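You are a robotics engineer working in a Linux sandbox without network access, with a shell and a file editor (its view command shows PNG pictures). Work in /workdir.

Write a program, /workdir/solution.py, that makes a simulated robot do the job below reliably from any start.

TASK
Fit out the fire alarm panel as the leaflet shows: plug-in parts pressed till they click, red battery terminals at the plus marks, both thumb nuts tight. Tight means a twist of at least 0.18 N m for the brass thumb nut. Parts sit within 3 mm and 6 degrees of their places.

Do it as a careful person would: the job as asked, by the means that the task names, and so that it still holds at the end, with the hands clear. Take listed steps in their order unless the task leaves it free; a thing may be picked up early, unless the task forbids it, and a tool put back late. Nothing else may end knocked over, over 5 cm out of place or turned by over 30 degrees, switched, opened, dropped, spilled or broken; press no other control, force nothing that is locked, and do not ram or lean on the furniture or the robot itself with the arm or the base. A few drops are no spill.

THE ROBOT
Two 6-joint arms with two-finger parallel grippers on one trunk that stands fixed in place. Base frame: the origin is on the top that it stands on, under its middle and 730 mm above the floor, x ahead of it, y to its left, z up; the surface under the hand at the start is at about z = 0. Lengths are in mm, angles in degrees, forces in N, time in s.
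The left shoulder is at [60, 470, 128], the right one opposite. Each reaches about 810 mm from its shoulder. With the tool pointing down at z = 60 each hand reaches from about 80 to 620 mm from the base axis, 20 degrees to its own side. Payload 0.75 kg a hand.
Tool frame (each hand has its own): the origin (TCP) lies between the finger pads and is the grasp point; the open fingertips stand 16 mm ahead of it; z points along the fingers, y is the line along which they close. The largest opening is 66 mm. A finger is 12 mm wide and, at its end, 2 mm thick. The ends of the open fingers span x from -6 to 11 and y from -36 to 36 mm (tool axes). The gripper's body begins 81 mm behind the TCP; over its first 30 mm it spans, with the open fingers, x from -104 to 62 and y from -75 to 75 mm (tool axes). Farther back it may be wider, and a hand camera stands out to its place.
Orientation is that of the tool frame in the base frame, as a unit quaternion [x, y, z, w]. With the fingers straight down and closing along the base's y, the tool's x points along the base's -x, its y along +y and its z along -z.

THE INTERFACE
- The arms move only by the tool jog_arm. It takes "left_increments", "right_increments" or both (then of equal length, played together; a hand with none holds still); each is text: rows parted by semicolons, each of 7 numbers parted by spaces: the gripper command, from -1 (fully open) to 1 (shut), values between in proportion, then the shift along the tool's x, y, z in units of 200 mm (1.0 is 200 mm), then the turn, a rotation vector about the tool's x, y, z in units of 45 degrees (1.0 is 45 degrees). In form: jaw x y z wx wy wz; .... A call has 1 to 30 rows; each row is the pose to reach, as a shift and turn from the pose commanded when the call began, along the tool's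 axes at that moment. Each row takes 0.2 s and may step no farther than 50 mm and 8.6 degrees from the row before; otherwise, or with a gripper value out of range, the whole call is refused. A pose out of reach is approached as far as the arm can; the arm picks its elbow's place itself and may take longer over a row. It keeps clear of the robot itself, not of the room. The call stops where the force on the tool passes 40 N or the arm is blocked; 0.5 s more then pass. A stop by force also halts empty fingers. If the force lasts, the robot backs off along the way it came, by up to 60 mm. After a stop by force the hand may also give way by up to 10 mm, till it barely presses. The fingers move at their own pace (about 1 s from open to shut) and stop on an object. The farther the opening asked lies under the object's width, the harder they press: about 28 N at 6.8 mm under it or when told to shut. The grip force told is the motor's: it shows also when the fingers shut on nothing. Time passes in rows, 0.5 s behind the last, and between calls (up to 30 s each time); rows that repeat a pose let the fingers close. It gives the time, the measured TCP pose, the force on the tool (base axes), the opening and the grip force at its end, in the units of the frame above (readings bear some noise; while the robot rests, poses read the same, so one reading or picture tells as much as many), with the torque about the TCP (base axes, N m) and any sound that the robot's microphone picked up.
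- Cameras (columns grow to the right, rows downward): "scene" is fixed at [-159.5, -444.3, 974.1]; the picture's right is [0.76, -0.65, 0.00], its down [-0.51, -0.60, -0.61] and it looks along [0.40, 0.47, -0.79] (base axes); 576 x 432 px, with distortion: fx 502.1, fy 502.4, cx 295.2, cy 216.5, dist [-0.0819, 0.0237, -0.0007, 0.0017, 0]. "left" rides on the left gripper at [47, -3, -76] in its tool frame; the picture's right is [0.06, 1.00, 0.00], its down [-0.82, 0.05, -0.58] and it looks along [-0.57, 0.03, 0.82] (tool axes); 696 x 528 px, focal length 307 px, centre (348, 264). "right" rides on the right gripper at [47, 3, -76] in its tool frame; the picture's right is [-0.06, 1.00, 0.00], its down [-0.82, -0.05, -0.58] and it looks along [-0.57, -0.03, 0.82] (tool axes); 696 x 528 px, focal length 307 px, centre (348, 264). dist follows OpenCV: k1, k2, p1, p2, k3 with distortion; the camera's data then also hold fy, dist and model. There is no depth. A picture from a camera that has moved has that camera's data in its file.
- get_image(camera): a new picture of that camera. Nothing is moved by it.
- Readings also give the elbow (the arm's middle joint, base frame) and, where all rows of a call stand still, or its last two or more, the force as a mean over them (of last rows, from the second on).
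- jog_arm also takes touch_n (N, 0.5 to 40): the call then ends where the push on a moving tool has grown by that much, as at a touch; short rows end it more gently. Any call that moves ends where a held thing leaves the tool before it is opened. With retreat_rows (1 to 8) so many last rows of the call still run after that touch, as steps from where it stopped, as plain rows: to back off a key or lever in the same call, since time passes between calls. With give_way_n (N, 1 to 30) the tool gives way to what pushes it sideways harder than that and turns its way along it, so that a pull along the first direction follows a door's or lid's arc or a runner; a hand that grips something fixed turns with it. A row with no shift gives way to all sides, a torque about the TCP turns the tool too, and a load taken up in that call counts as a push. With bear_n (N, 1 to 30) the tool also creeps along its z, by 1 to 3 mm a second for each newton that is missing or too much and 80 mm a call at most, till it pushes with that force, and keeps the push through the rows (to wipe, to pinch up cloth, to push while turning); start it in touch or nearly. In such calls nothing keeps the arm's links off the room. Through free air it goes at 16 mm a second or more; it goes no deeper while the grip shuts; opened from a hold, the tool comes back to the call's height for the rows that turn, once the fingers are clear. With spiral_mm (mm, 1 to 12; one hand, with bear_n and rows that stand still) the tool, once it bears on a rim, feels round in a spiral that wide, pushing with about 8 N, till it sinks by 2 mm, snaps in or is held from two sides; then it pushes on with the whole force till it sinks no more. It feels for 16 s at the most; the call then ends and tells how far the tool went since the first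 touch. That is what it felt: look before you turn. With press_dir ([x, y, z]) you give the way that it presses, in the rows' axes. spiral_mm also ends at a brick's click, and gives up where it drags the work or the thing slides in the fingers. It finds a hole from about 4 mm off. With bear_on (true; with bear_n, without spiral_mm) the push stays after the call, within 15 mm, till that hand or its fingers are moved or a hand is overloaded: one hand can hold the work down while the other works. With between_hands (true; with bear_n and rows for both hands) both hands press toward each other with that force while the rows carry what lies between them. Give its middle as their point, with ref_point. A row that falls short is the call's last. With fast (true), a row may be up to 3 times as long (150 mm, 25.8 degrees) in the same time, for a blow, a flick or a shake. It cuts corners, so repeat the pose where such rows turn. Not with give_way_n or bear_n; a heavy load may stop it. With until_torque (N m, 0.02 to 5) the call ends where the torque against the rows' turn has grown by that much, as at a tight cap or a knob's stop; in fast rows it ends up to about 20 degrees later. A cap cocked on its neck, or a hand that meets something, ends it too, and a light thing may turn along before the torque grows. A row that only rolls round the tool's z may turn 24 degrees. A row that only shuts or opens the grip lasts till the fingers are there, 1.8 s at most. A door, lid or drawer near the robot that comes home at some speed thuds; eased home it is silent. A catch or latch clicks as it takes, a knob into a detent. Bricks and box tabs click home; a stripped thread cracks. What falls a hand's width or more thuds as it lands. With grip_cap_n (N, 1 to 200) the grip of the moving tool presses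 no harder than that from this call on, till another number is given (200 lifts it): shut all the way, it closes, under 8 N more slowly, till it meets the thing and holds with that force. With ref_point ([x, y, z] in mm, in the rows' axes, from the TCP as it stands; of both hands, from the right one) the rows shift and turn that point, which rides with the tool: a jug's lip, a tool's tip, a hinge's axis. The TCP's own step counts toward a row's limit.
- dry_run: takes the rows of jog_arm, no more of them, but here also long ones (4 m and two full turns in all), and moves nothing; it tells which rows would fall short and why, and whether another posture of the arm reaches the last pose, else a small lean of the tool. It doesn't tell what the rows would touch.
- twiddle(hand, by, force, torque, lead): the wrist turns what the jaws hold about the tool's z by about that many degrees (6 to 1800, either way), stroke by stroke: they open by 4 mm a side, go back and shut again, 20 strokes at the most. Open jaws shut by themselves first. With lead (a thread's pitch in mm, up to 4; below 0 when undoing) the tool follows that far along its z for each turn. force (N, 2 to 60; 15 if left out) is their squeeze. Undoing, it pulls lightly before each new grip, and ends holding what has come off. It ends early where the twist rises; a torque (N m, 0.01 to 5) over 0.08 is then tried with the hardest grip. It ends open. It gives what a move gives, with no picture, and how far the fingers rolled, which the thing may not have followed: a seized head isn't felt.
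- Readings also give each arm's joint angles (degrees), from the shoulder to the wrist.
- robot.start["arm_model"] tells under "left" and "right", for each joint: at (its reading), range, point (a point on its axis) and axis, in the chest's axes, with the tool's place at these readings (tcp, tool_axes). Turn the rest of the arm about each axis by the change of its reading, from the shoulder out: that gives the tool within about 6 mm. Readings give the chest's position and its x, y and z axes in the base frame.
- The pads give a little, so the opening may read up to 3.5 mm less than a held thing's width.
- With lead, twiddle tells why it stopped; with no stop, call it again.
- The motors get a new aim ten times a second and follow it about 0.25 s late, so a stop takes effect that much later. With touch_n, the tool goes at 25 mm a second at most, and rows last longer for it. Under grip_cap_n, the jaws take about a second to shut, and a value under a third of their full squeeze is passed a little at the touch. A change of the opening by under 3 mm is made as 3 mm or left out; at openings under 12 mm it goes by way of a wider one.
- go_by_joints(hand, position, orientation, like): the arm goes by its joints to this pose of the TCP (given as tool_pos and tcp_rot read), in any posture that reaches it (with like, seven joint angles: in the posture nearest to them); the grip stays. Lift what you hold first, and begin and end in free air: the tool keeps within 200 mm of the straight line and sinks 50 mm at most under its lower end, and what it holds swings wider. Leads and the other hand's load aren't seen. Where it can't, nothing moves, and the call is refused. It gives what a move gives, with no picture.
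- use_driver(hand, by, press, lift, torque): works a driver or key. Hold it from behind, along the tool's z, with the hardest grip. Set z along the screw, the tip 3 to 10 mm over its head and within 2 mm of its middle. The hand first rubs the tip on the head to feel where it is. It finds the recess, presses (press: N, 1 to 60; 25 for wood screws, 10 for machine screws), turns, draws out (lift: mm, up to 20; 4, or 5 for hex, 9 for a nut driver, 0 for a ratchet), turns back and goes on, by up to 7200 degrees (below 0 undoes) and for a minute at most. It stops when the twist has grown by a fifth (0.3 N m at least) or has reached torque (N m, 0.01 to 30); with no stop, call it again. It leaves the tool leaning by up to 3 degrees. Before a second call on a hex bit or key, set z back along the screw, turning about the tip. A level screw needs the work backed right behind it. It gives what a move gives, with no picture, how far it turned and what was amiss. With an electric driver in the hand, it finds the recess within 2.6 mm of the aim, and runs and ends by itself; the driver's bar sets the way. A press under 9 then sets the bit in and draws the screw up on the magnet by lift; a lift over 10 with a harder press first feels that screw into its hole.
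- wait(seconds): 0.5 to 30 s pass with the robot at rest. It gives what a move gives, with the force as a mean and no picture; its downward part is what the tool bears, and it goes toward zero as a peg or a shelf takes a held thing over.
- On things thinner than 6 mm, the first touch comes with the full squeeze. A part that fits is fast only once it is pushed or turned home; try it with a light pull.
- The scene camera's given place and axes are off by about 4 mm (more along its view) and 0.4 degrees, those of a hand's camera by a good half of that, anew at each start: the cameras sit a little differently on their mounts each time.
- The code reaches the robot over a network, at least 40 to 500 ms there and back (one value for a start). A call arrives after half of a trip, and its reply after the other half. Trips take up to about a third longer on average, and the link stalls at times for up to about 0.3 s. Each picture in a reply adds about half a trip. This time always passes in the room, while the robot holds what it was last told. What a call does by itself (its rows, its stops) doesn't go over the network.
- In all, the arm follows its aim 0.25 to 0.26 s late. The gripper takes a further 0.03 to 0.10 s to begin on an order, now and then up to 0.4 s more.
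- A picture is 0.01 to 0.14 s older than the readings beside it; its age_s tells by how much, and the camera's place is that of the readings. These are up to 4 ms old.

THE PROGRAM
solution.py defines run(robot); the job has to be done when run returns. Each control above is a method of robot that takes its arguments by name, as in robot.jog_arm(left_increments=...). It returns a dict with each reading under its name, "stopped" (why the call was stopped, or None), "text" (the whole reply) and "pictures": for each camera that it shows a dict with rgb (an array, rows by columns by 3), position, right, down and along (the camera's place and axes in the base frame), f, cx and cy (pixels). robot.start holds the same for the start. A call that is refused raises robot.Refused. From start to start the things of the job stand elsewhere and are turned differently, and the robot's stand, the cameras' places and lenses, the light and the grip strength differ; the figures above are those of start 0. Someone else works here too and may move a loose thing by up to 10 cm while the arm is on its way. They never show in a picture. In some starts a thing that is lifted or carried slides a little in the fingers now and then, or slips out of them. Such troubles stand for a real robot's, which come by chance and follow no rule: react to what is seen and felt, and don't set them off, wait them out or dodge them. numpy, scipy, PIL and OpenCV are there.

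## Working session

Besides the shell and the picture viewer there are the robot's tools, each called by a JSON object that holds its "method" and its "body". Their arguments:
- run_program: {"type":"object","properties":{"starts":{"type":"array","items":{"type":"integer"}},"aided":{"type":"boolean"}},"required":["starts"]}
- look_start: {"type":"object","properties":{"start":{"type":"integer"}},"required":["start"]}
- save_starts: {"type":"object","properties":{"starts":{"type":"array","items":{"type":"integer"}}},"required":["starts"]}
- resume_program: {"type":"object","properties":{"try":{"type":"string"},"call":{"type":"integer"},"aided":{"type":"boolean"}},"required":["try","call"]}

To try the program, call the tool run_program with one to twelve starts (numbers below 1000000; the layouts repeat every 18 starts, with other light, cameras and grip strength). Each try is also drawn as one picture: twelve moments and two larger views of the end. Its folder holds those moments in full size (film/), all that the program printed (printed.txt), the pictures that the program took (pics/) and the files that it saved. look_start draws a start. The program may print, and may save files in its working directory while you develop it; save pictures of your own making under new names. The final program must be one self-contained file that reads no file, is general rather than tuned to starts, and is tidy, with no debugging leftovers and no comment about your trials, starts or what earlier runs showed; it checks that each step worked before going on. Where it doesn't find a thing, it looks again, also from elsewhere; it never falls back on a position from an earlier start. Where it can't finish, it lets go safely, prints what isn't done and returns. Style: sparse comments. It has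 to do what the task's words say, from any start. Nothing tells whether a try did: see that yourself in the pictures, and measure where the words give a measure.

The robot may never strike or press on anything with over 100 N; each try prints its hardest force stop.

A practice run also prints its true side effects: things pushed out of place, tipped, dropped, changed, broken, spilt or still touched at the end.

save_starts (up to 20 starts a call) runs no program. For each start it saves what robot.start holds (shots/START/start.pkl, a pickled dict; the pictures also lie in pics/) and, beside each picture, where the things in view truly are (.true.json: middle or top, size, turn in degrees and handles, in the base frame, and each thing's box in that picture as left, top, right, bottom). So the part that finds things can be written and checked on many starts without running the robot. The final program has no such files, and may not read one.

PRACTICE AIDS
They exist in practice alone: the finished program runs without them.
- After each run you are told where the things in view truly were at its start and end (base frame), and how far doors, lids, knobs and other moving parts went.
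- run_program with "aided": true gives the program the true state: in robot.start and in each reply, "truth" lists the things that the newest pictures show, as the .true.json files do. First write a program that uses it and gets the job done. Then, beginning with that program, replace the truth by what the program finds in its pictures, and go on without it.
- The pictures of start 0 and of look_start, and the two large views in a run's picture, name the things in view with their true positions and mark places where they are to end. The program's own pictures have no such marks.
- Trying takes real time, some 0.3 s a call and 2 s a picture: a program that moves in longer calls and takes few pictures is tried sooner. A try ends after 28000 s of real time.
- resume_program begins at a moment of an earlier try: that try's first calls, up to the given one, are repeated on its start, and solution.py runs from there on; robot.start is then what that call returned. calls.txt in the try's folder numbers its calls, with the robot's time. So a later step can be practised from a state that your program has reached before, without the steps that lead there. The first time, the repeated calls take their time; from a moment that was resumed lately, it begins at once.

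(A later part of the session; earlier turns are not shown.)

```bash
cd /workdir && cat src/60_setup.py src/65_nut.py src/27_held.py dev/main_lab.py dev/build.sh
```

```text
# ---------------------------------------------------------------- getting one's bearings

class Bench:
    """The two arms, and what they know of the panel and their own errors."""

    def __init__(self, robot):
        self.robot = robot
        self.arms = self.left, self.right = Arm(robot, 'left'), Arm(robot, 'right')
        self.calibration = Calibration(self.arms)
        self.panel = Model(panel_solids())

    def measure_fingers(self, view):
        def outline(points, steps, sides):
            chosen = (sides.min(1) < 0) & (points[:, 2] > -9)
            return chosen, chosen

        model, tool = Model(finger_solids(view.gap, 1)), view.tool
        free, view.free = view.free, np.ones_like(view.free)
        guess = best_of(model, view, [tool @ shift(z=z) for z in (0, -4, 4)], 20, 4)
        fit = Fit(model, view, guess, [3, 3, 3, 0.05, 0.05, 0.05], (8, 5, 3, 2, 2), 3, choose=outline)
        view.free = free
        log('fingers', view.arm.side, fit.share, fit.count, (inv(fit.pose) @ view.camera)[:3, 3] - view.arm.stated_mount[:3, 3])  # DBG
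        if fit.share > 0.6:
            self.calibration.add_fingers(view.arm, (inv(fit.pose) @ view.camera)[:3, 3])
        return fit.share > 0.6

    def board_in(self, view):
        """The middle and yaw of the green circuit board, and whether all of it shows."""
        rgb = cv2.GaussianBlur(view.image, (0, 0), 1.2) + 4
        green = (rgb @ [-0.5, 1, -0.5] > 0.13 * rgb.mean(2)) & view.free
        green = cv2.morphologyEx(green.astype(np.uint8), cv2.MORPH_CLOSE, np.ones((5, 5), np.uint8))
        outlines = cv2.findContours(green, cv2.RETR_EXTERNAL, cv2.CHAIN_APPROX_NONE)[0]
        outlines = [view.at_height(o[:, 0], BOARD_TOP)[:, :2].astype(np.float32) for o in outlines]
        outlines = [o for o in outlines if 4000 < cv2.contourArea(o) < 50000 and np.abs(o).max() < 900]
        if not outlines:
            return None
        middle, sides, yaw = cv2.minAreaRect(max(outlines, key=cv2.contourArea))
        log('board', middle, sides, yaw)  # DBG
        return np.array([*middle, BOARD_TOP]), wrap(yaw, 90), 165 < min(sides) and max(sides) < 215

    def find_panel(self):
        arm = self.left
        spots = [np.array([x, y, 0.0]) for x, y in ((390, 90), (390, 220), (300, 0), (250, 200), (430, -20))]
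        for _ in range(9):
            if not spots:
                break
            spot = spots.pop(0)
            goals = [arm.viewing(spot, 330, -35, lean, 170) for lean in (-5, 0, 5, 10, 15, 20, 30)]
            arm.follow([arm.aim(next((goal for goal in goals if arm.margin(goal) > 3), goals[-1]))])
            view = arm.look()
            board = self.board_in(view)
            if board is None:
                continue
            middle, yaw, whole = board
            if whole:
                guess = shift(*middle[:2]) @ turn('z', yaw) @ shift(y=-60)
                tries = [guess @ shift(z=z) @ turn('z', a) for z in (0, -12, 12) for a in (0, -2, 2)]
                fit = Fit(self.panel, view, best_of(self.panel, view, tries, 14), [30, 30, 30, 5, 5, 5],
                          (10, 7, 5, 3, 2, 2), 8)
                log('first fit', fit.share, fit.count)  # DBG
                if fit.share > 0.7:
                    self.calibration.start_at(fit.pose[:3, 3], heading(fit.pose[:3, 0]))
                    view.camera = arm.base @ view.camera
                    fit.pose, fit.information = arm.base @ fit.pose, np.diag(1 / np.r_[[1.0] * 3, [0.3] * 3] ** 2)
                    self.calibration.add_panel(view, fit)
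                    return
            if size(middle[:2] - spot[:2]) > 15:
                spots.insert(0, middle)
        raise Trouble('the panel was not found')

    def sight_panel(self, view, model):
        """The panel as the view shows it, or None."""
        spread = self.calibration.spread(view)
        guess, doubt = np.eye(4), np.sqrt(spread.diagonal())[:3].max()
        if doubt > 3.5:
            tries = [shift(z=z) @ turn('z', a) for z in (0, -7, 7) for a in (0, -2, 2, -4, 4)]
            guess = best_of(model, view, tries, 44 if doubt > 9 else 16)
        fit = Fit(model, view, guess, 9 * spread, (10, 7, 5, 3, 2, 2) if doubt > 3.5 else (8, 5, 3, 2, 2), 8)
        log('   panel', view.index, view.arm.side, '%.2f' % fit.share, fit.count, 'doubt %.1f' % doubt, 'tool', offset(inv(fit.pose) @ view.tool, view.tool))  # DBG
        DBG['pics'][view.index]['seen'] = inv(fit.pose) @ view.camera  # DBG
        return fit if fit.share > 0.55 and fit.count > 100 else None

    def calibrate(self):
        """Returns the views that were taken for it."""
        self.right.follow([self.right.aim(self.right.rest_pose())])
        self.find_panel()
        views = []
        for arm in self.arms:
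            side = -arm.sign
            for x, y, z, yaw, lean in ((-20, 110, 190, 0, -15), (-30, 130, 150, -70, -30), (-40, 120, 140, 50, -35),
                                       (-130, 130, 130, -10, 25), (-30, 140, 130, -150, -20)):
                goal = pointing((x, side * y + 10, z), side * yaw, lean)
                while arm.margin(goal) < 2 and abs(goal[1, 3]) < 260:
                    goal = shift(-6, side * 10) @ goal
                arm.follow([arm.aim(goal)])
                views.append(arm.look())
                fit = self.sight_panel(views[-1], self.panel)
                if fit:
                    self.calibration.add_panel(views[-1], fit)
            arm.follow([arm.aim(arm.rest_pose())])
            views.append(arm.look())
            self.measure_fingers(views[-1])
        log('calibration', self.calibration.values)  # DBG
        for view in views:
            view.mount = view.arm.mount()
            view.camera = view.arm.tool(view.q) @ view.mount
            DBG['pics'][view.index].update(final=view.camera, fmount=view.mount)  # DBG
        return views


# ---------------------------------------------------------------- the thumb nuts

PITCH, FREE_TURNS, ROLL = 1.0, 4.5, 163
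TIGHT = 0.27  # N m as read, which includes the wrist's own friction


class Nut:
    """A thumb nut on its stud, which the wrist turns stroke by stroke."""

    def __init__(self, thing, plan, seat):
        self.thing, self.plan, self.seat, self.arm = thing, plan, seat, plan.arm
        self.opening, self.turns = plan.width + 14, 0.0
        self.q = self.arm.aim(shift(z=2) @ seat @ plan.grip)

    def grip(self, roll):
        return self.arm.tool(np.r_[self.q[:5], self.arm.sign * roll])

    def take(self, roll, squeeze):
        arm, goal = self.arm, self.grip(roll)
        arm.opening = self.opening
        arm.jog([STILL, *arm.rolling(roll)])
        arm.anchor()
        miss = offset(goal, arm.tool())
        log('   rolled back', miss[:3], arm.force)  # DBG
        if size(miss[:3] * [1, 1, 0.55]) > 2:
            miss = arm.settle(goal, 1.8)
            arm.steer([(arm.aimed, np.zeros(6), 0)])
        arm.set_jaws(0, grip_cap_n=squeeze)
        log('   regrip', miss[:3], offset(goal, arm.tool())[:3], arm.gap, arm.force, '%.3f' % arm.twist, DBG['grip'])  # DBG
        if abs(arm.gap - self.plan.width + 1) > 3:
            raise Trouble('the fingers have missed the thumb nut')

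    def stroke(self, rows, bear=None, **options):
        """Returns whether the twist has risen."""
        arm, start = self.arm, self.arm.roll
        arm.bear(bear, rows, **options) if bear else arm.jog(rows, **options)
        self.turns += (arm.roll - start) / 360
        log('   STROKE', '%.1f %.2f %.3f' % (arm.roll - start, self.turns, arm.twist), offset(self.grip(arm.roll), arm.tool())[:3], arm.gap, arm.force, arm.stopped)  # DBG
        return 'torque' in (arm.stopped or '')

    def let_go(self):
        self.arm.set_jaws(self.opening)
        self.arm.anchor()
        self.arm.slide(self.arm.tool() @ shift(z=-BACK_OFF))

    def start(self):
        """Turns it on under a light push; a light pull then tells whether the thread has caught."""
        arm = self.arm
        for _ in range(3):
            try:
                self.stroke(arm.rolling(ROLL, 15), 4, until_torque=0.15)
                arm.ease()
                height = arm.tool()[2, 3]
                for _ in range(3):
                    arm.push(-7)
                    log('   pull', arm.tool()[2, 3] - height, arm.force)  # DBG
                risen = arm.tool()[2, 3] - height
                arm.ease()
                return risen < 3
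            except Trouble as trouble:
                log('TROUBLE', trouble)  # DBG
                self.take(-ROLL, FULL_GRIP)
        raise Trouble('the thumb nut does not catch its thread')

    def run(self, turns):
        """Runs it down with a light grip, till it has made so many turns in all or is twice felt to bear."""
        arm, felt = self.arm, 0
        for _ in range(16):
            if felt > 1 or self.turns > turns - 0.08:
                return
            try:
                self.take(-ROLL, LIGHT_GRIP)
                start = self.turns
                rises = self.stroke(arm.rolling(min(ROLL, arm.roll + 360 * (turns - start))), until_torque=0.1)
                felt = rises + felt * (rises and self.turns - start < 0.15)
                arm.ease()
            except Trouble as trouble:
                log('TROUBLE', trouble)  # DBG
                self.let_go()
        raise Trouble('the thumb nut cannot be run down')

    def tighten(self):
        """Turns it with a firm grip till the twist is well over the measure; returns the degrees that this took."""
        arm, start = self.arm, self.turns
        for attempt in range(12):
            try:
                self.take(-100, FULL_GRIP)
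                if not self.stroke(arm.rolling(45, 5), until_torque=0.17):
                    continue
                arm.ease()
                place, twists = arm.tool()[:2, 3], [0]
                while len(twists) < 40 and size(arm.tool()[:2, 3] - place) < 3.5:
                    self.stroke([np.r_[STILL[:5], 2.5]] * 3)
                    twists.append(arm.twist)
                    if np.mean(twists[-2:]) > max(TIGHT - 0.007 * attempt, 0.23):
                        print('Thumb nut tightened with %.2f N m.' % np.mean(twists[-2:]))
                        return 360 * (self.turns - start)
            except Trouble as trouble:
                log('TROUBLE', trouble)  # DBG
                self.let_go()
        raise Trouble('a thumb nut does not get tight')


def any_edge(points, steps, sides):
    return np.ones(len(points), bool), np.zeros(len(points), bool)


def by_outline(view, kind, expected, pivot, axis, angles, slides, spread, scenery=None):
    """Turns and slides a part in the pivot's frame till it lies on edges; returns its pose and how sure that is.

    Close to the hand a part is in its shadow, so edges of either sign count.
    """
    points, normals, _, _ = Model(kind.solids).marks(view, expected, 4, scenery)
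    if len(points) < 20:
        return expected, 0.0
    soft = cv2.GaussianBlur(np.sqrt(view.image + 10), (0, 0), 1.1)
    slopes = np.concatenate([cv2.Sobel(soft, -1, 1, 0), cv2.Sobel(soft, -1, 0, 1)], 2)
    local, slides, found = carry(inv(pivot) @ expected, points), np.array(list(itertools.product(*slides))), []
    weights = 1 / ((normals @ normals.T) ** 4).sum(1)
    for angle in angles:
        places = carry(pivot, carry(turn(axis, angle), local) + slides[:, None])
        cell = np.clip(np.round(view.project(places)).astype(int), 0, [view.width - 1, view.height - 1])
        slope = slopes[cell[..., 1], cell[..., 0]]
        across = np.linalg.norm(slope[..., :3] * normals[:, :1] + slope[..., 3:] * normals[:, 1:], axis=2)
        along = np.linalg.norm(slope[..., :3] * normals[:, 1:] - slope[..., 3:] * normals[:, :1], axis=2)
        scores = np.clip((across - along) / 1.2, 0, 1) @ weights / weights.sum()
        scores -= 0.08 * np.minimum(np.hypot(np.linalg.norm(slides / [3, 3, 5], axis=1), angle / 6), 1.5)
        found.append((scores.max(), angle, slides[scores.argmax()]))
    score, angle, slide = max(found, key=lambda item: item[0])
    start = shift(*slide) @ turn(axis, angle) @ inv(pivot) @ expected
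    axes = np.kron(np.eye(2), pivot[:3, :3])
    fit = Fit(Model([solid.moved(start) for solid in kind.solids]), view, pivot, axes @ np.diag(np.square(spread)) @ axes.T,
              (3, 2, 2), 3, scenery, any_edge)
    DBG['held'] = (score, angle, slide, fit.share)  # DBG
    return fit.pose @ start, fit.share * score


def in_fingers(view, kind, expected):
    """How a part sits in the hand, and how sure that is."""
    T, sure = by_outline(view, kind, view.tool @ expected, view.tool @ shift(*(TIP - [0, 0, 6])), 'y', np.arange(-21, 22, 3),
                         (np.arange(-8, 8.1, 0.5), (-0.6, 0, 0.6), np.arange(-9, 9.1, 0.75)), (1.5, 0.4, 1.5, 0.5, 1.5, 0.5))
    return inv(view.tool) @ T, sure


def confirm(view, kind, expected, solids, slack=11):
    """A part close under the hand, if it stands about as expected, or None."""
    centre, run = carry(expected, kind.centre), np.arange(-slack, slack + 0.1, 0.65)
    scenery = view.scenery(solids, *view.box(corners_of(Thing(kind, expected).box()), 60))
    angles = [0] if kind.round and abs(expected[2, 2]) > 0.9 else np.arange(-4, 5) * min(3, 150 / kind.extent[0])
    T, sure = max((by_outline(view, kind, shift(z=z) @ expected, shift(*centre), 'z', angles, (run, run, [0]),
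                              (1.5, 1.5, 1, 0.4, 0.4, 2), scenery) for z in ((0, 3.2) if kind is COVER else (0,))),
                  key=lambda found: found[1])
    right = Patch(view, kind, carry(T, kind.centre), 1, solids, shade=0.5).judge(T)[1]
    DBG['conf'] = (sure, 1, right, T)  # DBG
    if sure * (right + 0.3) > 0.16 if kind is COVER else min(sure, right) > 0.52:
        return Thing(kind, T, sure * max(right, 0.55), size(centre - view.eye))
    return None


def recognise(view, thing, solids):
    """The part close under the hand, as expected or turned end for end, or None."""
    about = shift(*thing.centre)
    rivals = [about @ turn('z', 180) @ inv(about) @ thing.pose] if thing.up[2] == 0 or thing.kind is BATTERY else \
        [thing.pose @ shift(z=thing.kind.extent[2]) @ turn('x', 180)] if thing.kind.foot or thing.kind is NUT else []
    seen, *others = (confirm(view, thing.kind, T, solids) for T in (thing.pose, *rivals))
    return next((other for other in others if other and (not seen or other.quality > 1.1 * seen.quality)), seen)


whole = run
def run(robot):
    DBG['file']=open('log.txt','w'); DBG['limit']=LIMIT
    try:
        import traceback
        SEATS[:]=SEATS[FIRST:]
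        whole(robot)
    except BaseException: log(traceback.format_exc()); print(traceback.format_exc()[-300:])
    finally:
        print('time %.0f'%DBG['time'])
        DBG.pop('file').close(); DBG['file']=None; DBG.pop('last',None); pickle.dump(DBG,open('dbg.pkl','wb'))
FIRST,LIMIT=15,1000
#!/bin/bash
# build.sh main.py  -> solution.py with debug lines
cat /workdir/src/*.py $1 > /workdir/solution.py; python3 -m py_compile /workdir/solution.py
```

```bash
cd /workdir && cat src/70_job.py
```

```text
# ---------------------------------------------------------------- the job

# How far above its place a part meets what guides it, if that is no socket.
GUIDES = {BATTERY: BLOCK_TOP - FLOOR_TOP, BAR: STUD_TOP - FLOOR_TOP - BATTERY_TOP,
          NUT: STUD_TOP - FLOOR_TOP - BATTERY_TOP - BAR_THICKNESS}


class Job(Bench):
    def __init__(self, robot):
        super().__init__(robot)
        self.world, self.lost, self.held = None, None, None
        self.failed, self.nuts = [], []

    def travel(self, arm, goal, opening=None, load=None):
        """Moves through free air; the other arm gets out of the way first."""
        other = self.arms[1 - self.arms.index(arm)]
        if size(offset(other.tool(), other.rest_pose())[:3]) > 25:
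            self.travel(other, other.rest_pose(), 66)
        box = load and Thing(load.kind, inv(arm.tool()) @ load.pose).box()
        path = Sweep(arm, self.world.space(arm, load), max(arm.gap, opening or 0), box, 5).way(goal)
        arm.opening = arm.opening if opening is None else opening
        arm.follow(path)

    def survey(self, done, near=None):
        """Looks the table over, most thoroughly near that place, till done() holds."""
        (x0, y0), (x1, y1) = WORK_AREA
        cells = np.array(list(itertools.product(np.arange(x0 + 70, x1 - 40, 35.0), np.arange(y0 + 25, y1 - 25, 35.0), [10.0])))
        cells = cells[Space(self.world.fixed).clearance(cells) > 8]
        wish = np.ones(len(cells)) if near is None else 0.1 + 10 * np.exp(-((cells - near) ** 2).sum(1) / 110 ** 2)
        while self.unread and not done():
            self.world.take_in(self.unread[0])
            wish[self.covers(self.unread.pop(0), cells)] *= 0.15
        stands = []
        for arm in self.arms if not done() else ():
            sweep, view = Sweep(arm, self.world.space(arm), 66, extra=10), self.blanks[arm]
            for x, y, yaw in itertools.product((170, 290, 410, 500), range(-100, 521, 120), range(-135, 181, 45)):
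                T = arm.base @ pointing((x, -arm.sign * y, 170), yaw, -15)
                if arm.margin(T) > 3 and sweep.room(arm.aim(T)) > 1.3:
                    view.camera = T @ view.mount
                    stands.append((arm, T, self.covers(view, cells)))
        for _ in range(24):
            if done():
                break
            gains = [wish[seen].sum() / (1 + size(arm.aim(T) - arm.q) / 400) for arm, T, seen in stands]
            arm, T, seen = stands.pop(int(np.argmax(gains)))
            log('survey', arm.side, T[:3, 3], '%.1f' % max(gains), [k.name for k in self.world.missing()])  # DBG
            self.travel(arm, T, 66)
            self.world.take_in(arm.look())
            wish[seen] *= 0.15

    def covers(self, view, cells):
        around = cells[:, None] + np.c_[circle(0, 0, 44, 4), np.zeros(4)]
        close = np.linalg.norm(cells - view.eye, axis=1) < 360
        return close & view.shows(around).all(1) & view.sees(cells, self.world.backdrop)

    def take(self, thing, plan):
        arm, world, before = plan.arm, self.world, thing.pose
        self.failed.append((arm, before @ plan.grip))
        self.travel(arm, before @ plan.grip @ shift(z=-BACK_OFF), plan.opening)
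        view = arm.look()
        seen = recognise(view, thing, world.solids(thing))
        log('   hover', view.index, seen and '%.2f' % seen.quality, seen and offset(seen.pose, before))  # DBG
        moved = not seen or size(seen.centre - thing.centre) > 7 or size(offset(seen.pose, before)[3:]) > 45
        if seen:
            thing.lay(seen.pose)
        else:
            world.things.remove(thing)
            self.lost = thing.centre
        world.take_in(view, thing)
        if moved:
            raise Trouble('the %s is not where it was' % thing.kind.name)
        goal = seen.pose @ plan.grip
        if Sweep(arm, world.space(arm, thing), plan.opening).room(arm.aim(goal)) < 0.3:
            raise Trouble('there is no room for the fingers at the %s' % thing.kind.name)
        miss = arm.settle(goal, 1.5, 2, by=[goal @ shift(z=-16)])
        log('   at grip', miss, arm.force)  # DBG
        if size(miss[:3] * [1, 1, 0.6]) > 4:
            raise Trouble('the hand does not get to the %s' % thing.kind.name)
        arm.set_jaws(0, grip_cap_n=FULL_GRIP)
        log('   gap', arm.gap, plan.width)  # DBG
        if not -5 < arm.gap - plan.width < 3:
            arm.set_jaws(plan.opening)
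            raise Trouble('the %s was not gripped well' % thing.kind.name)
        self.failed.pop()
        self.held = self.gripped(inv(arm.tool()) @ seen.pose, plan)
        arm.slide(shift(z=LIFT) @ arm.tool())

    @staticmethod
    def gripped(before, plan):
        """The fingers centre a part and square it up; the rest stays as it was."""
        change = offset(before @ plan.grip, np.eye(4)) * [1, 0, 1, 0, 1, 0]
        return nudge(np.eye(4), change) @ inv(plan.grip)

    def bring(self, thing, plan, height):
        thing.pose = plan.arm.tool() @ self.held
        self.travel(plan.arm, shift(z=height) @ plan.goal @ inv(self.held), load=thing)

    def see_grip(self, view, thing, plan):
        """Measures how the part sits between the fingers."""
        if view.gap < plan.width - 5:
            raise Trouble('the %s has left the fingers' % thing.kind.name)
        held, sure = in_fingers(view, thing.kind, self.held)
        log('   in hand', view.index, '%.2f' % sure, offset(held, self.held), '%.2f' % DBG['held'][0])  # DBG
        DBG['pics'][view.index].update(held=(KINDS.index(thing.kind), held), guess=self.held)  # DBG
        if sure > (0.3 if thing.kind is COVER else 0.45):
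            self.held = held

    def put_down(self, thing, plan):
        arm = plan.arm
        self.bring(thing, plan, LIFT)
        self.see_grip(arm.look(), thing, plan)
        miss = arm.settle(shift(z=4) @ plan.goal @ inv(self.held), 2.5, 2)
        down, depth = arm.fine(arm.aimed)[1], np.clip(4.8 - miss[2], 1, 9)
        arm.steer([(arm.aimed + z * down, arm.slack, 0) for z in np.linspace(0, depth, int(depth / 1.6) + 2)[1:]])
        log('   put', offset(arm.tool() @ self.held, plan.goal), arm.force)  # DBG
        arm.ease()
        thing.lay(plan.goal)
        arm.let_go(plan.opening)

    def line_up(self, thing, plan):
        """Where the place is for this arm, by a picture that shows the held part over it."""
        view = plan.arm.look()
        self.see_grip(view, thing, plan)
        view.free &= ~view.covered(Thing(thing.kind, view.tool @ self.held).solids(), 4)
        model = Model(self.world.panel + [s for other in self.world.things if other.fitted for s in other.solids()])
        fit = self.sight_panel(view, model)
        return fit.pose @ plan.goal if fit else plan.goal

    def misfit(self, arm, seat):
        return offset(arm.tool() @ self.held, seat)

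    def enter(self, arm, kind, seat):
        """Sets the part into its guide; where it catches on the rim, the hand feels for the way in."""
        guide, drop = GUIDES.get(kind, SOCKET_DEPTH), 1.8 if kind is NUT else 3.2
        arm.settle(shift(z=guide + 3) @ seat @ inv(self.held), 0.8, 2)
        log('   above', self.misfit(arm, seat), arm.force)  # DBG
        arm.bear(5, [STILL] * int(5 + guide / 2))
        log('   bears', self.misfit(arm, seat), arm.force, 'SNAP' * arm.clicked)  # DBG
        if self.misfit(arm, seat)[2] > guide - drop and not arm.clicked:
            arm.bear(5, [STILL] * 3, spiral_mm=2)
            log('   SPIRAL', self.misfit(arm, seat), arm.force, 'SNAP' * arm.clicked)  # DBG
        return arm.clicked or self.misfit(arm, seat)[2] < guide - 0.56 * drop

    def press_home(self, arm, seat):
        for force in (11, 15, 19, 23, 27, 30, 33):
            heard = arm.clicked
            arm.push(max(force, 15 * heard))
            log('   press', force, self.misfit(arm, seat), arm.force, 'SNAP' * arm.clicked)  # DBG
            if heard:
                break
        return arm.clicked

    def set_home(self, thing, plan, seat):
        """For a part that only stands in its place."""
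        arm = plan.arm
        for force in (7, 9):
            arm.push(force)
            log('   press', force, self.misfit(arm, seat), arm.force, 'SNAP' * arm.clicked)  # DBG
        arm.ease()
        miss = self.misfit(arm, self.line_up(thing, plan))
        log('   SET', thing.kind.name, miss, self.misfit(arm, seat))  # DBG
        return miss[2] < 3.5 and size(miss[3:]) < 4

    def make_fast(self, thing, plan, seat):
        if thing.kind in (BATTERY, BAR):
            return self.set_home(thing, plan, seat)
        if thing.kind is not NUT:
            return self.press_home(plan.arm, seat)
        plan.arm.ease()
        nut = Nut(thing, plan, shift(*self.misfit(plan.arm, seat)[:2] / 2) @ seat)
        if nut.start():
            self.nuts.append(nut)
        return nut in self.nuts

    def install(self, thing, plan):
        arm, kind = plan.arm, thing.kind
        high = 13 + (BLOCK_TOP + FUSE['brown'].extent[2] - BOARD_TOP if kind is COVER else GUIDES.get(kind, SOCKET_DEPTH))
        self.bring(thing, plan, high)
        for _ in range(4):
            seat = self.line_up(thing, plan)
            goal = seat @ inv(self.held)
            room = Sweep(arm, self.world.space(arm, thing), plan.width).room(arm.aim(shift(z=1.5) @ plan.goal @ inv(self.held)))
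            if arm.margin(goal) < -4 or size(offset(arm.reachable(goal), goal)) > 2.5 or room < 0.4:
                log('   sits', arm.margin(goal), offset(arm.reachable(goal), goal), room)  # DBG
                raise Trouble('the %s sits badly in the fingers' % kind.name)
            if self.enter(arm, kind, seat) and self.make_fast(thing, plan, seat):
                break
            log('   AGAIN', kind.name)  # DBG
            arm.ease()
            arm.slide(shift(z=high - self.misfit(arm, seat)[2]) @ arm.tool())
            arm.follow([arm.aim(arm.reachable(shift(z=high) @ goal))])
        else:
            raise Trouble('the %s does not go into its place' % kind.name)
        thing.pose, thing.fitted = plan.goal, True
        if kind is not NUT:
            arm.ease()
            arm.let_go(plan.width + (6 if kind.foot else 9))

    def recover(self, thing, plan, before):
        """Frees the hand after a mishap; a part that it still holds goes back to where it was."""
        arm = plan.arm
        if arm.clicked:
            thing.pose, thing.fitted = plan.goal, True
        for _ in range(4):
            try:
                if arm.holds(plan.width) and not thing.fitted:
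                    arm.ease()
                    arm.slide(shift(z=LIFT) @ arm.tool())
                    return self.put_down(thing, plan._replace(goal=before))
                if arm.opening == 0 and not thing.fitted:
                    self.world.things = [other for other in self.world.things if other is not thing]
                    self.lost = arm.tool()[:3, 3] * [1, 1, 0]
                    log('LOST', thing.kind.name, arm.tool()[:3, 3], arm.force)  # DBG
                elif arm.opening == 0:
                    arm.set_jaws(plan.width + 6)
                if arm.tool()[2, 3] < STUD_TOP + 40:
                    arm.slide(arm.tool() @ shift(z=-BACK_OFF))
                arm.opening = plan.opening
                return None
            except Trouble as trouble:
                log('TROUBLE in recover', trouble)  # DBG
        raise Trouble('the %s hand does not get free' % arm.side)

    def choose(self, kind, seat):
        """The next part to move and the plan for it: one of this kind, or else a neighbour that is in its way."""
        world = self.world
        things = sorted(world.loose(kind), key=lambda thing: size(thing.centre - seat[:3, 3]) - 500 * (thing.up == UPRIGHT))
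        for care, thing in itertools.product((1, 0.6), things):
            plan = Planner(world, thing, seat, self.failed, care).plan()
            if plan:
                return thing, plan
        place = things[0].centre
        for other in sorted(world.loose(), key=lambda other: size(other.centre - place)):
            if other.kind is not kind and size(other.centre - place) < 75 + other.kind.extent[0] / 2:
                plan = Planner(world, other, dict(SEATS)[other.kind], self.failed, 0.8).clear_away(place)
                if plan:
                    return other, plan
        raise Trouble('no hand can take the %s where it lies' % kind.name)

    def fit(self, kind, seat):
        for _ in range(14):
            if not self.world.loose(kind) or self.lost is not None:
                self.survey(lambda: kind not in self.world.missing(), self.lost)
                self.lost = None
            if not self.world.loose(kind):
                raise Trouble('the %s was not found' % kind.name)
            thing, plan = self.choose(kind, seat)
            before, plan.arm.clicked = thing.pose, False
            log('PLAN', thing.kind.name, plan.arm.side, 'cost %.1f' % plan.cost, plan.width, plan.opening, thing.centre, thing.up, '->', plan.goal[:3, 3], plan.final, plan.arm.aim(thing.pose @ plan.grip).round(), plan.arm.aim(plan.goal @ plan.grip).round())  # DBG
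            try:
                self.take(thing, plan)
                (self.install if plan.final else self.put_down)(thing, plan)
            except Trouble as trouble:
                log('TROUBLE', trouble)  # DBG
                self.recover(thing, plan, before)
            if thing.fitted:
                return self.run_down(self.nuts[-1]) if kind is NUT else None
        raise Trouble('the %s could not be fitted' % kind.name)

    def run_down(self, nut):
        """The first nut stops just short of the bar, or it would lever the bar's other end off its stud."""
        arm, turns = nut.plan.arm, FREE_TURNS if len(self.nuts) < len(STUDS) else 2 * FREE_TURNS
        for _ in range(3):
            nut.run(turns)
            self.held = inv(arm.tool()) @ shift(z=1) @ nut.seat
            height = self.misfit(arm, self.line_up(nut.thing, nut.plan))[2]
            log('   NUTSEEN', height, nut.turns)  # DBG
            if height < 2.6:
                return nut.let_go()
            turns = nut.turns + (height - 1) / PITCH
        raise Trouble('the thumb nut does not go down its stud')

    def tighten(self):
        """Tightens the nuts in turn, till one is found still tight after the other's turn."""
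        for visit in range(8):
            nut = self.nuts[visit % len(self.nuts)]
            self.travel(nut.plan.arm, nut.grip(-100) @ shift(z=-BACK_OFF), nut.opening)
            turned = nut.tighten()
            nut.let_go()
            if visit >= len(self.nuts) and turned < 30:
                return
        raise Trouble('the thumb nuts do not stay tight')

    def begin(self):
        views = self.calibrate()
        self.unread, self.blanks = views, {view.arm: copy.copy(view) for view in views}
        self.world = World(self.arms, find_leaflet(views))
        self.survey(lambda: not self.world.missing())
        self.unread = []

    def stand_clear(self):
        """Sets down whatever is still held, and takes both hands away."""
        for arm in sorted(self.arms, key=lambda arm: arm.tool()[2, 3]) if self.world else ():
            for _ in range(3):
                try:
                    if arm.holds(11):
                        arm.bear(3, [STILL] * 25)
                        arm.let_go(arm.gap + 10)
                    if size(offset(arm.tool(), arm.rest_pose())[:3]) > 25:
                        self.travel(arm, arm.rest_pose(), 66)
                    break
                except Trouble as trouble:
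                    print(trouble)


def run(robot):
    job = Job(robot)
    steps = [('find the panel and its parts', job.begin)]
    steps += [('fit the ' + kind.name, functools.partial(job.fit, kind, seat)) for kind, seat in SEATS]
    steps += [('tighten the thumb nuts', job.tighten)]
    try:
        while steps:
            steps[0][1]()
            steps.pop(0)
        print('The panel is fitted out.')
    except Trouble as trouble:
        print('Stopped because %s. Not done: %s.' % (trouble, '; '.join(name for name, _ in steps)))
    job.stand_clear()
```

```bash
cd /workdir && cat src/20_edges.py src/25_detect.py
```

```text
# ---------------------------------------------------------------- fitting models to pictures

class View:
    """A hand camera's picture, with the pose that it is believed to have."""

    def __init__(self, picture, camera, mount, gap):
        self.camera, self.mount, self.gap = camera, mount, gap
        self.f, self.centre = picture['f'], np.array([picture['cx'], picture['cy']], float)
        self.image = picture['rgb'].astype(np.float32)
        self.height, self.width = self.image.shape[:2]
        self.free = ~self.covered([solid.moved(self.tool) for solid in finger_solids(gap)], 4, True)

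    @property
    def tool(self):
        return self.camera @ inv(self.mount)

    @property
    def eye(self):
        return self.camera[:3, 3]

    def table_tint(self):
        """The camera's colour cast, from the grey table to the sides of the robot."""
        uv = np.stack(np.meshgrid(np.arange(2, self.width, 5), np.arange(2, self.height, 5)), -1).reshape(-1, 2)
        x, y, _ = self.at_height(uv, 0).T
        uv = uv[self.free[uv[:, 1], uv[:, 0]] & (x > 120) & (x < 560) & (np.abs(y) < 540) & (np.abs(y) > 240)]
        colours = self.image[uv[:, 1], uv[:, 0]]
        return np.median(colours / (colours.mean(1, keepdims=True) + 1), 0) if len(uv) > 300 else np.ones(3)

    def balance(self, tint):
        """Scales the picture so that the table has its usual grey."""
        small = cv2.resize(self.image, None, fx=0.125, fy=0.125, interpolation=cv2.INTER_AREA) / tint
        level = small.mean(2)
        greys = level[(np.ptp(small, axis=2) < 0.04 * level) & (level > 75)]
        gain = TABLE[0] / np.percentile(greys, 60) if len(greys) > 250 else 0.95
        self.image *= (np.clip(gain, 0.55, 1.6) / tint).astype(np.float32)
        self.soft = cv2.GaussianBlur(self.image, (0, 0), 0.9)
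        small, level = small * np.clip(gain, 0.55, 1.6), level * np.clip(gain, 0.55, 1.6)
        weight = ((np.ptp(small, axis=2) < 0.06 * level) & (level > 75) & (level < 155)).astype(float)[..., None]
        local = (cv2.GaussianBlur(small * weight, (0, 0), 6) + 0.01 * TABLE) \
            / (cv2.GaussianBlur(weight, (0, 0), 6)[..., None] + 0.01)
        self.even = self.soft * cv2.resize(TABLE / local, (self.width, self.height)).astype(np.float32)

    def project(self, points):
        seen = carry(inv(self.camera), points)
        return seen[..., :2] / np.maximum(seen[..., 2:], 1.0) * self.f + self.centre

    def rays(self, pixels):
        flat = (np.asarray(pixels, float) - self.centre) / self.f
        return np.concatenate([flat, np.ones_like(flat[..., :1])], -1) @ self.camera[:3, :3].T

    def at_height(self, pixels, z):
        rays = self.rays(pixels)
        return self.eye + rays * (z - self.eye[2]) / np.minimum(rays[..., 2:], -1e-3)

    def shows(self, points, margin=5):
        uv = self.project(points)
        inside = ((uv >= margin) & (uv < np.array([self.width, self.height]) - margin)).all(-1)
        inside &= carry(inv(self.camera), points)[..., 2] > 15
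        cell = np.where(inside[..., None], uv, 0).astype(int)
        return inside & self.free[cell[..., 1], cell[..., 0]]

    def covered(self, solids, grow=0, to_bottom=False):
        mask = np.zeros((self.height, self.width), np.uint8)
        for solid in solids:
            if carry(inv(self.camera), solid.corners)[:, 2].max() < 15:
                continue
            uv = np.clip(self.project(solid.corners), -4000, 4000)
            if to_bottom:
                uv = np.r_[uv, np.c_[uv[len(uv) // 2:, 0], np.full(len(uv) // 2, self.height)]]
            cv2.fillConvexPoly(mask, cv2.convexHull(np.round(uv).astype(np.int32)), 1)
        return cv2.dilate(mask, np.ones((2 * grow + 1,) * 2, np.uint8)) > 0

    def box(self, points, grow=0):
        uv = self.project(points)
        return uv.min(0) - grow, uv.max(0) + grow

    def scenery(self, solids, low=(0, 0), high=(696, 528)):
        """A model of those solids that reach into this part of the picture."""
        boxes = [self.box(solid.corners) for solid in solids]
        solids = [solid for solid, (a, b) in zip(solids, boxes) if (a < high).all() and (b > low).all()]
        return Model(solids) if solids else None

    def sees(self, points, solids, margin=5):
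        """Which points show in the picture and are hidden by none of the solids."""
        shown, scenery = self.shows(points, margin), self.scenery(solids)
        if scenery and shown.any():
            depth = carry(inv(self.camera), points[shown])[:, 2]
            shown[shown] = scenery.cast(self, np.eye(4), self.project(points[shown]))[2] > depth - 3
        return shown

    def sample(self, pixels, image=None):
        grid = np.asarray(pixels, np.float32).reshape(len(pixels), -1, 2)
        values = cv2.remap(self.image if image is None else image, grid, None, cv2.INTER_LINEAR,
                           borderMode=cv2.BORDER_REPLICATE)
        return values.reshape(*np.shape(pixels)[:-1], -1)


class Model:
    """Solids whose edges can be looked for in a picture."""

    def __init__(self, solids):
        self.solids = solids
        counts = [len(s.levels) for s in solids]
        self.first = np.cumsum([0] + counts[:-1])
        self.owner = np.repeat(np.arange(len(solids)), counts)
        self.normals = np.vstack([s.normals for s in solids]).astype(np.float32)
        self.levels = np.concatenate([s.levels for s in solids]).astype(np.float32)
        self.colours = np.array([s.colour for s in solids], float)[self.owner]
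        self.opaque = np.array([s.colour != CLEAR for s in solids])[self.owner]
        self.edges = np.vstack([s.edges for s in solids])
        self.edge_owner = np.repeat(np.arange(len(solids)), [len(s.edges) for s in solids])
        self.corners = np.vstack([s.corners for s in solids])

    def cast(self, view, T, pixels):
        """The solid (or -1), the face and the depth seen at these pixels."""
        slope = (view.rays(pixels) @ T[:3, :3]).astype(np.float32) @ self.normals.T
        slope[np.abs(slope) < 1e-9] = 1e-9
        reach = (self.levels - self.normals @ carry(inv(T), view.eye).astype(np.float32)) / slope
        entries = np.where(slope < 0, reach, -1e9)
        enter = np.maximum.reduceat(entries, self.first, 1)
        leave = np.minimum.reduceat(np.where(slope > 0, reach, 1e9), self.first, 1)
        enter = np.where((enter < leave) & (enter > 0), enter, 1e9)
        solid, depth = enter.argmin(1), enter.min(1)
        face = np.where(self.owner == solid[:, None], entries, -2e9).argmax(1)
        return np.where(depth < 1e8, solid, -1), face, depth

    def shades(self, T):
        return self.colours * (1 - 0.42 * self.opaque * np.clip(1 - self.normals @ T[2, :3], 0, 1))[:, None]

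    def marks(self, view, T, spacing, scenery=None):
        """Visible points on the edges: place, normal in the picture, colour step, solids on both sides."""
        start, along = self.edges[:, 0], self.edges[:, 1] - self.edges[:, 0]
        ends = np.clip(view.project(carry(T, self.edges)), -700, 1400)
        length = np.linalg.norm(ends[:, 1] - ends[:, 0], axis=1)
        count = np.maximum(np.round(length / spacing), length > spacing / 2).astype(int)
        edge = np.repeat(np.arange(len(count)), count)
        part = (np.arange(len(edge)) - np.repeat(np.cumsum(count) - count, count) + 0.5) / count[edge]
        points = start[edge] + along[edge] * part[:, None]
        keep = view.shows(carry(T, points))
        points, edge = points[keep], edge[keep]
        uv = view.project(carry(T, points))
        normal = unit(view.project(carry(T, points + 0.01 * along[edge])) - uv)[:, ::-1] * [-1, 1]
        depth = carry(inv(view.camera) @ T, points)[:, 2]
        own, clear, step, sides = False, True, 0, []
        for side in (-1, 1):
            solid, face, seen = self.cast(view, T, uv + 0.6 * side * normal)
            colour = np.where(solid[:, None] < 0, TABLE, self.shades(T)[face])
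            own = own | (solid == self.edge_owner[edge]) & (np.abs(seen - depth) < 3)
            if scenery:
                _, face, other = scenery.cast(view, np.eye(4), uv + 1.5 * side * normal)
                colour = np.where((other < seen - 3)[:, None], scenery.shades(np.eye(4))[face], colour)
                seen = np.minimum(seen, other + 1)
            clear, step = clear & (seen > depth - 3), step + side * colour
            sides.append(solid)
        keep = own & clear & (np.linalg.norm(step, axis=1) > 12)
        return points[keep], normal[keep], step[keep], np.stack(sides, 1)[keep]


def find_edges(view, pixels, normals, steps, reach, signed):
    """The shift along each normal to the edge that fits the colour step best, and its weight."""
    run = np.arange(-reach - 1, reach + 1.01, 0.5)
    line = pixels[:, None] + normals[:, None] * run[:, None]
    tangent = (normals[:, ::-1] * [1, -1])[:, None]
    profile = sum(view.sample(line + tangent * k) for k in (-1.5, 0, 1.5)) / 3
    change, run = profile[:, 3:] - profile[:, :-3], (run[3:] + run[:-3]) / 2
    gain = np.where(signed[:, None], (change * unit(steps)[:, None]).sum(2), np.linalg.norm(change, axis=2))
    peak = (gain[:, 1:-1] >= gain[:, 2:]) & (gain[:, 1:-1] > gain[:, :-2])
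    score = np.where(peak, gain[:, 1:-1] * (1 - 0.5 * (run[1:-1] / reach) ** 2), -1)
    best, row = score.argmax(1) + 1, np.arange(len(pixels))
    a, b, c = gain[row, best - 1], gain[row, best], gain[row, best + 1]
    found = (score.max(1) > 3.5) & (b > 0.1 * signed * np.linalg.norm(steps, axis=1))
    moves = run[best] + 0.5 * np.clip((a - c) / (2 * (a - 2 * b + c) - 1e-9), -0.5, 0.5)
    return moves, np.where(found, np.minimum(b / 25, 1), 0)


class Fit:
    """A model's pose refined on a picture's edges, under a Gaussian prior on its twist from the guess."""

    def __init__(self, model, view, guess, spread, reaches=(6, 4, 2.5, 2), spacing=5, scenery=None, choose=None):
        spread = np.asarray(spread, float)
        prior = np.linalg.inv(spread) if spread.ndim == 2 else np.diag(spread ** -2)
        self.pose, self.share, self.count, self.information, marked = guess, 0.0, 0, np.zeros((6, 6)), None
        for reach in reaches:
            if marked is None or np.abs(offset(self.pose, marked) / [4, 4, 4, 2, 2, 2]).max() > 1:
                marked = self.pose
                points, normals, steps, sides = model.marks(view, marked, spacing, scenery)
                use, signed = choose(points, steps, sides) if choose else (np.ones(len(points), bool),) * 2
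                points, normals, steps, sides, signed = (a[use] for a in (points, normals, steps, sides, signed))
            if len(points) < 8:
                self.share, self.count = 0.0, 0
                return
            pixels = view.project(carry(self.pose, points))
            moves, strength = find_edges(view, pixels, normals, steps, reach, signed)
            goal = (pixels * normals).sum(1) + moves
            for softness in (1.0, 0.5, 0.33, 0.33):
                world = carry(self.pose, points)
                seen = carry(inv(view.camera), world)
                miss = goal - (view.project(world) * normals).sum(1)
                pull = np.c_[normals, -(normals * seen[:, :2]).sum(1) / seen[:, 2]] * view.f / seen[:, 2:]
                pull = pull @ view.camera[:3, :3].T
                J = np.c_[pull, np.radians(np.cross(world - self.pose[:3, 3], pull))]
                weight = 2.5 * strength / (1 + (miss / (softness * reach)) ** 2) ** 2
                self.information = J.T @ (J * weight[:, None])
                wish = J.T @ (weight * miss) + prior @ offset(guess, self.pose)
                self.pose = nudge(self.pose, np.linalg.solve(self.information + prior, wish))
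            self.points, self.sides, self.count = points, sides, len(points)
            self.matched = (strength > 0) & (np.abs(miss) < 1)
            self.share = float(self.matched.mean())


def best_of(model, view, guesses, reach, spacing=14):
    """Among poses, each slid over the picture by up to reach pixels, the one that lies best on edges."""
    soft = cv2.GaussianBlur(view.image, (0, 0), 1.5)
    slopes = np.concatenate([cv2.Sobel(soft, -1, 1, 0), cv2.Sobel(soft, -1, 0, 1)], 2) * view.free[..., None] / 8
    points, normals, steps, _ = model.marks(view, guesses[0], spacing)
    if len(points) < 20:
        return guesses[0]
    wanted = np.c_[unit(steps) * normals[:, :1], unit(steps) * normals[:, 1:]].astype(np.float32)
    slides = np.array(list(itertools.product(np.arange(-reach, reach + 1, 2), repeat=2)))
    found = []
    for guess in guesses:
        pixels = np.round(view.project(carry(guess, points))).astype(int)
        cell = np.clip(pixels + slides[:, None], 0, [view.width - 1, view.height - 1])
        score = np.clip((slopes[cell[..., 1], cell[..., 0]] * wanted).sum(2), -6, 6).mean(1)
        found.append((score.max(), guess, slides[score.argmax()]))
    _, guess, slide = max(found, key=lambda item: item[0])
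    middle = carry(guess, points).mean(0)
    return shift(*(view.at_height(view.project(middle) + slide, middle[2]) - middle)) @ guess


# ---------------------------------------------------------------- recognising loose parts

def likeness(rgb, colour, light, sheen=0.0, tolerance=4.0):
    """How well pixels fit a surface of this colour under some light in that range, from 0 to 1."""
    colour = np.array(colour, np.float32)
    level, hue = rgb.mean(-1), colour - colour.mean()
    tinge = rgb - level[..., None]
    lit = np.clip(tinge @ hue / (hue @ hue) if size(hue) > 20 else level / colour.mean(), *light)
    rest = level - lit * colour.mean()
    rest -= np.clip(rest, -5 - sheen / 4, sheen)
    off = ((tinge - lit[..., None] * hue) ** 2).sum(-1) / (tolerance + 0.13 * lit * size(hue)) ** 2
    return np.exp(-0.5 * (off + (rest / 6) ** 2))


def surface(rgb, kind, solid, facing_up, shade=1.0):
    if kind is COVER:
        blue = (rgb[..., 2] - rgb[..., 0]) / (rgb.mean(-1) + 1)
        tinted = np.clip((blue - 0.015) / 0.04, 0, 1) * likeness(rgb, solid.colour, (0.5, 1.3), 0, 12)
        return np.maximum(tinted, 0.8 * (rgb.min(-1) > 185))
    if max(solid.colour) < 80 and solid is not kind.solids[0]:
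        return likeness(rgb, solid.colour, (0.25, 1.9 if facing_up else 1.3), 5, 6)
    light = kind.light if facing_up else (0.27 * kind.light[0], 0.7 * kind.light[1] - 0.25 * (kind is RELAY))
    sheen = kind.sheen if solid is kind.solids[0] else 60
    return likeness(rgb, solid.colour, (shade * light[0], light[1]), sheen if facing_up else 0.6 * sheen, kind.tolerance)


def bare(rgb, kind):
    return 1 - surface(rgb, kind, kind.solids[0], True) if kind is COVER else likeness(rgb, TABLE, (0.6, 1.1), 0, 5)


class Patch:
    """A piece of a picture round a place, with the evidence for each of a kind's surfaces."""

    def __init__(self, view, kind, place, slack, solids, shade=1.0):
        self.view, self.kind, self.model = view, kind, Model(kind.solids)
        radius = size(kind.extent) / 2
        cube = np.array(list(itertools.product((-1, 1), repeat=3))) * 0.8
        inner, outer = view.box(place + cube * (radius + 2)), view.box(place + cube * (radius + 2 + slack))
        self.step = max(np.sqrt(np.prod(inner[1] - inner[0])) / (46 if radius < 40 else 80), 1)
        self.rim = int(np.clip((inner[0] - outer[0]).max() / self.step, 1, 40))
        count = np.minimum(((inner[1] - inner[0]) / self.step).astype(int), 160) + 2 * self.rim
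        self.pixels = inner[0] + (np.stack(np.meshgrid(*map(np.arange, count)), -1) - self.rim) * self.step
        self.scenery = view.scenery(solids, *outer)
        self.shown = view.sample(self.pixels, np.pad(view.free[1:-1, 1:-1], 1).astype(np.float32))[..., 0] > 0.5
        ground = self.shown.copy()
        if self.scenery:
            depth = self.scenery.cast(view, np.eye(4), self.pixels.reshape(-1, 2))[2].reshape(ground.shape)
            ground &= depth > 1e8
            self.shown &= depth > carry(inv(view.camera), place)[2] - 3
        rgb = view.sample(self.pixels, view.soft)
        greys = rgb[ground & (np.ptp(rgb, axis=2) < 0.09 * rgb.mean(2)) & (rgb.mean(2) > 68)]
        self.rgb = rgb = rgb * (TABLE / np.median(greys, 0) if len(greys) > 0.15 * ground.size else np.ones(3))
        self.likes = np.array([surface(rgb, kind, solid, up, shade) for solid in kind.solids for up in (False, True)])
        other = np.maximum(bare(rgb, kind), 0.35)
        gains = self.likes - other
        self.gains = (np.concatenate([gains, -np.maximum(gains[:2].max(0), 0)[None] * ground]) * self.shown)

    def window(self, maps):
        return maps[..., self.rim:-self.rim, self.rim:-self.rim]

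    def labels(self, T):
        """Which surface each pixel of the window would show; the last label is a band round the part."""
        pixels = self.pixels[self.rim:-self.rim, self.rim:-self.rim]
        solid, face, _ = self.model.cast(self.view, T, pixels.reshape(-1, 2))
        labels = np.where(solid < 0, -1, 2 * solid + (self.model.normals @ T[2, :3] > 0.7)[face])
        labels = labels.reshape(pixels.shape[:2])
        band = cv2.dilate((labels >= 0).astype(np.uint8), np.ones((7, 7), np.uint8)) > 0
        return np.where(band & (labels < 0), len(self.gains) - 1, labels)

    def slide(self, T, level):
        """The best score within the slack, and the pose that has it: as high as before, or as far from the camera."""
        labels = self.labels(T)
        scores = sum(cv2.matchTemplate(gain.astype(np.float32), (labels == i).astype(np.float32), cv2.TM_CCORR)
                     for i, gain in enumerate(self.gains))
        row, column = np.unravel_index(scores.argmax(), scores.shape)
        centre = carry(T, self.kind.centre)
        pixel = self.view.project(centre) + (np.array([column, row]) - self.rim) * self.step
        place = self.view.at_height(pixel, centre[2]) if level else \
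            self.view.eye + unit(self.view.rays(pixel)) * size(centre - self.view.eye)
        return scores.max(), shift(*(place - centre)) @ T

    def judge(self, T):
        """The score, the share of the part that looks right, the share of it in view, and the spill round it."""
        labels, shown = self.labels(T), self.window(self.shown)
        body, band = (labels >= 0) & (labels < len(self.likes)), labels == len(self.likes)
        gains = np.take_along_axis(self.window(self.gains), np.maximum(labels, 0)[None], 0)[0] * (labels >= 0)
        likes = np.take_along_axis(self.window(self.likes), np.clip(labels, 0, len(self.likes) - 1)[None], 0)[0]
        core = (cv2.erode(body.astype(np.uint8), np.ones((3, 3), np.uint8)) > 0) & shown
        if core.sum() < 12:
            return 0, 0, 0, 1
        return gains.sum(), likes[core].mean(), shown[body].mean(), -gains[band].mean()


def rests_of(kind):
    if kind is BAR:
        return [(UPRIGHT, 180), ((0, 1, 0), 180)]
    if kind is BATTERY:
        return [(up, 360) for up in (UPRIGHT, (0, 1, 0), (1, 0, 0), (-1, 0, 0))]
    if kind is COVER:
        return [(UPRIGHT, 180)]
    if kind.round:
        return [(UPRIGHT, 1), ((0, 1, 0), 360), ((0, 0, -1), 1)]
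    return [(UPRIGHT, 180), ((0, 1, 0), 360), ((1, 0, 0), 360), ((0, 0, -1), 180)]


def locate(view, kind, guesses, slack, solids, spread=(4, 4, 1.0, 0.4, 0.4, 6), level=True):
    """The part near one of the guessed poses, or None."""
    place = np.mean([carry(T, kind.centre) for T in guesses], 0)
    patch = Patch(view, kind, place, slack, solids)
    centred, found = Model([solid.moved(shift(*-kind.centre)) for solid in kind.solids]), []
    ranked, tried = sorted((patch.slide(T, level) for T in guesses), key=lambda item: -item[0]), collections.Counter()
    for score, T in ranked:
        up = Thing(kind, T).up
        if score <= 0 or tried[up] > 2 or score < (0.8 if tried[up] else 0.6) * ranked[0][0]:
            continue
        tried[up] += 1
        reaches = np.maximum(np.array([3, 2, 1.2, 1, 1]) * patch.step, 2).round()
        fit = Fit(centred, view, T @ shift(*kind.centre), spread, reaches, max(patch.step * 1.5, 2.5), patch.scenery)
        T = fit.pose @ shift(*-kind.centre)
        score, right, shown, spill = patch.judge(T)
        found.append((score * fit.share, T, fit.share, right, shown, spill))
    DBG['last'] = (0, 0, 0, 0, patch, guesses[0], [])  # DBG
    if not found:
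        return None
    _, T, share, right, shown, spill = max(found, key=lambda item: item[0])
    DBG['last'] = (share, right, shown, spill, patch, T, [f[0] for f in found])  # DBG
    if share < 0.55 or right < 0.5 or shown < 0.55 or spill > (0.3 if kind is BATTERY else 0.17):
        return None
    return Thing(kind, T, share * right * shown * (1 - spill), size(view.eye - place))


def blobs(view, kind, ground):
    """Places where the kind's colour shows in about the right amount."""
    ground = ground[::2, ::2]
    rgb, mask = view.even[::2, ::2][ground], np.zeros(ground.shape, np.uint8)
    mask[ground] = np.maximum(*(surface(rgb, kind, kind.solids[0], up) for up in (False, True))) - bare(rgb, kind) > 0.4
    _, _, stats, middles = cv2.connectedComponentsWithStats(cv2.morphologyEx(mask, cv2.MORPH_OPEN, np.ones((2, 2), np.uint8)))
    a, b, c = sorted(kind.extent)
    for area, middle in zip(stats[1:, 4], middles[1:] * 2):
        place = view.at_height(middle, a * 0.7)
        ray = carry(inv(view.camera), place)
        area *= (2 * ray[2] / view.f) ** 2 * ray[2] / size(ray)
        if 0.25 * a * c < area < 1.3 * (a * b + b * c + a * c) and size(ray) < 420:
            yield place


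def search(view, kind, place, solids):
    step = 7.5 if kind.extent[0] > 60 else 15
    guesses = [shift(*place[:2]) @ turn('z', yaw) @ kind.resting(up)
               for up, span in rests_of(kind) for yaw in np.arange(0, span, step)]
    DBG['searches'] = DBG.get('searches', 0) + 1  # DBG
    return locate(view, kind, guesses, 8 + 0.2 * kind.extent[0], solids)
```

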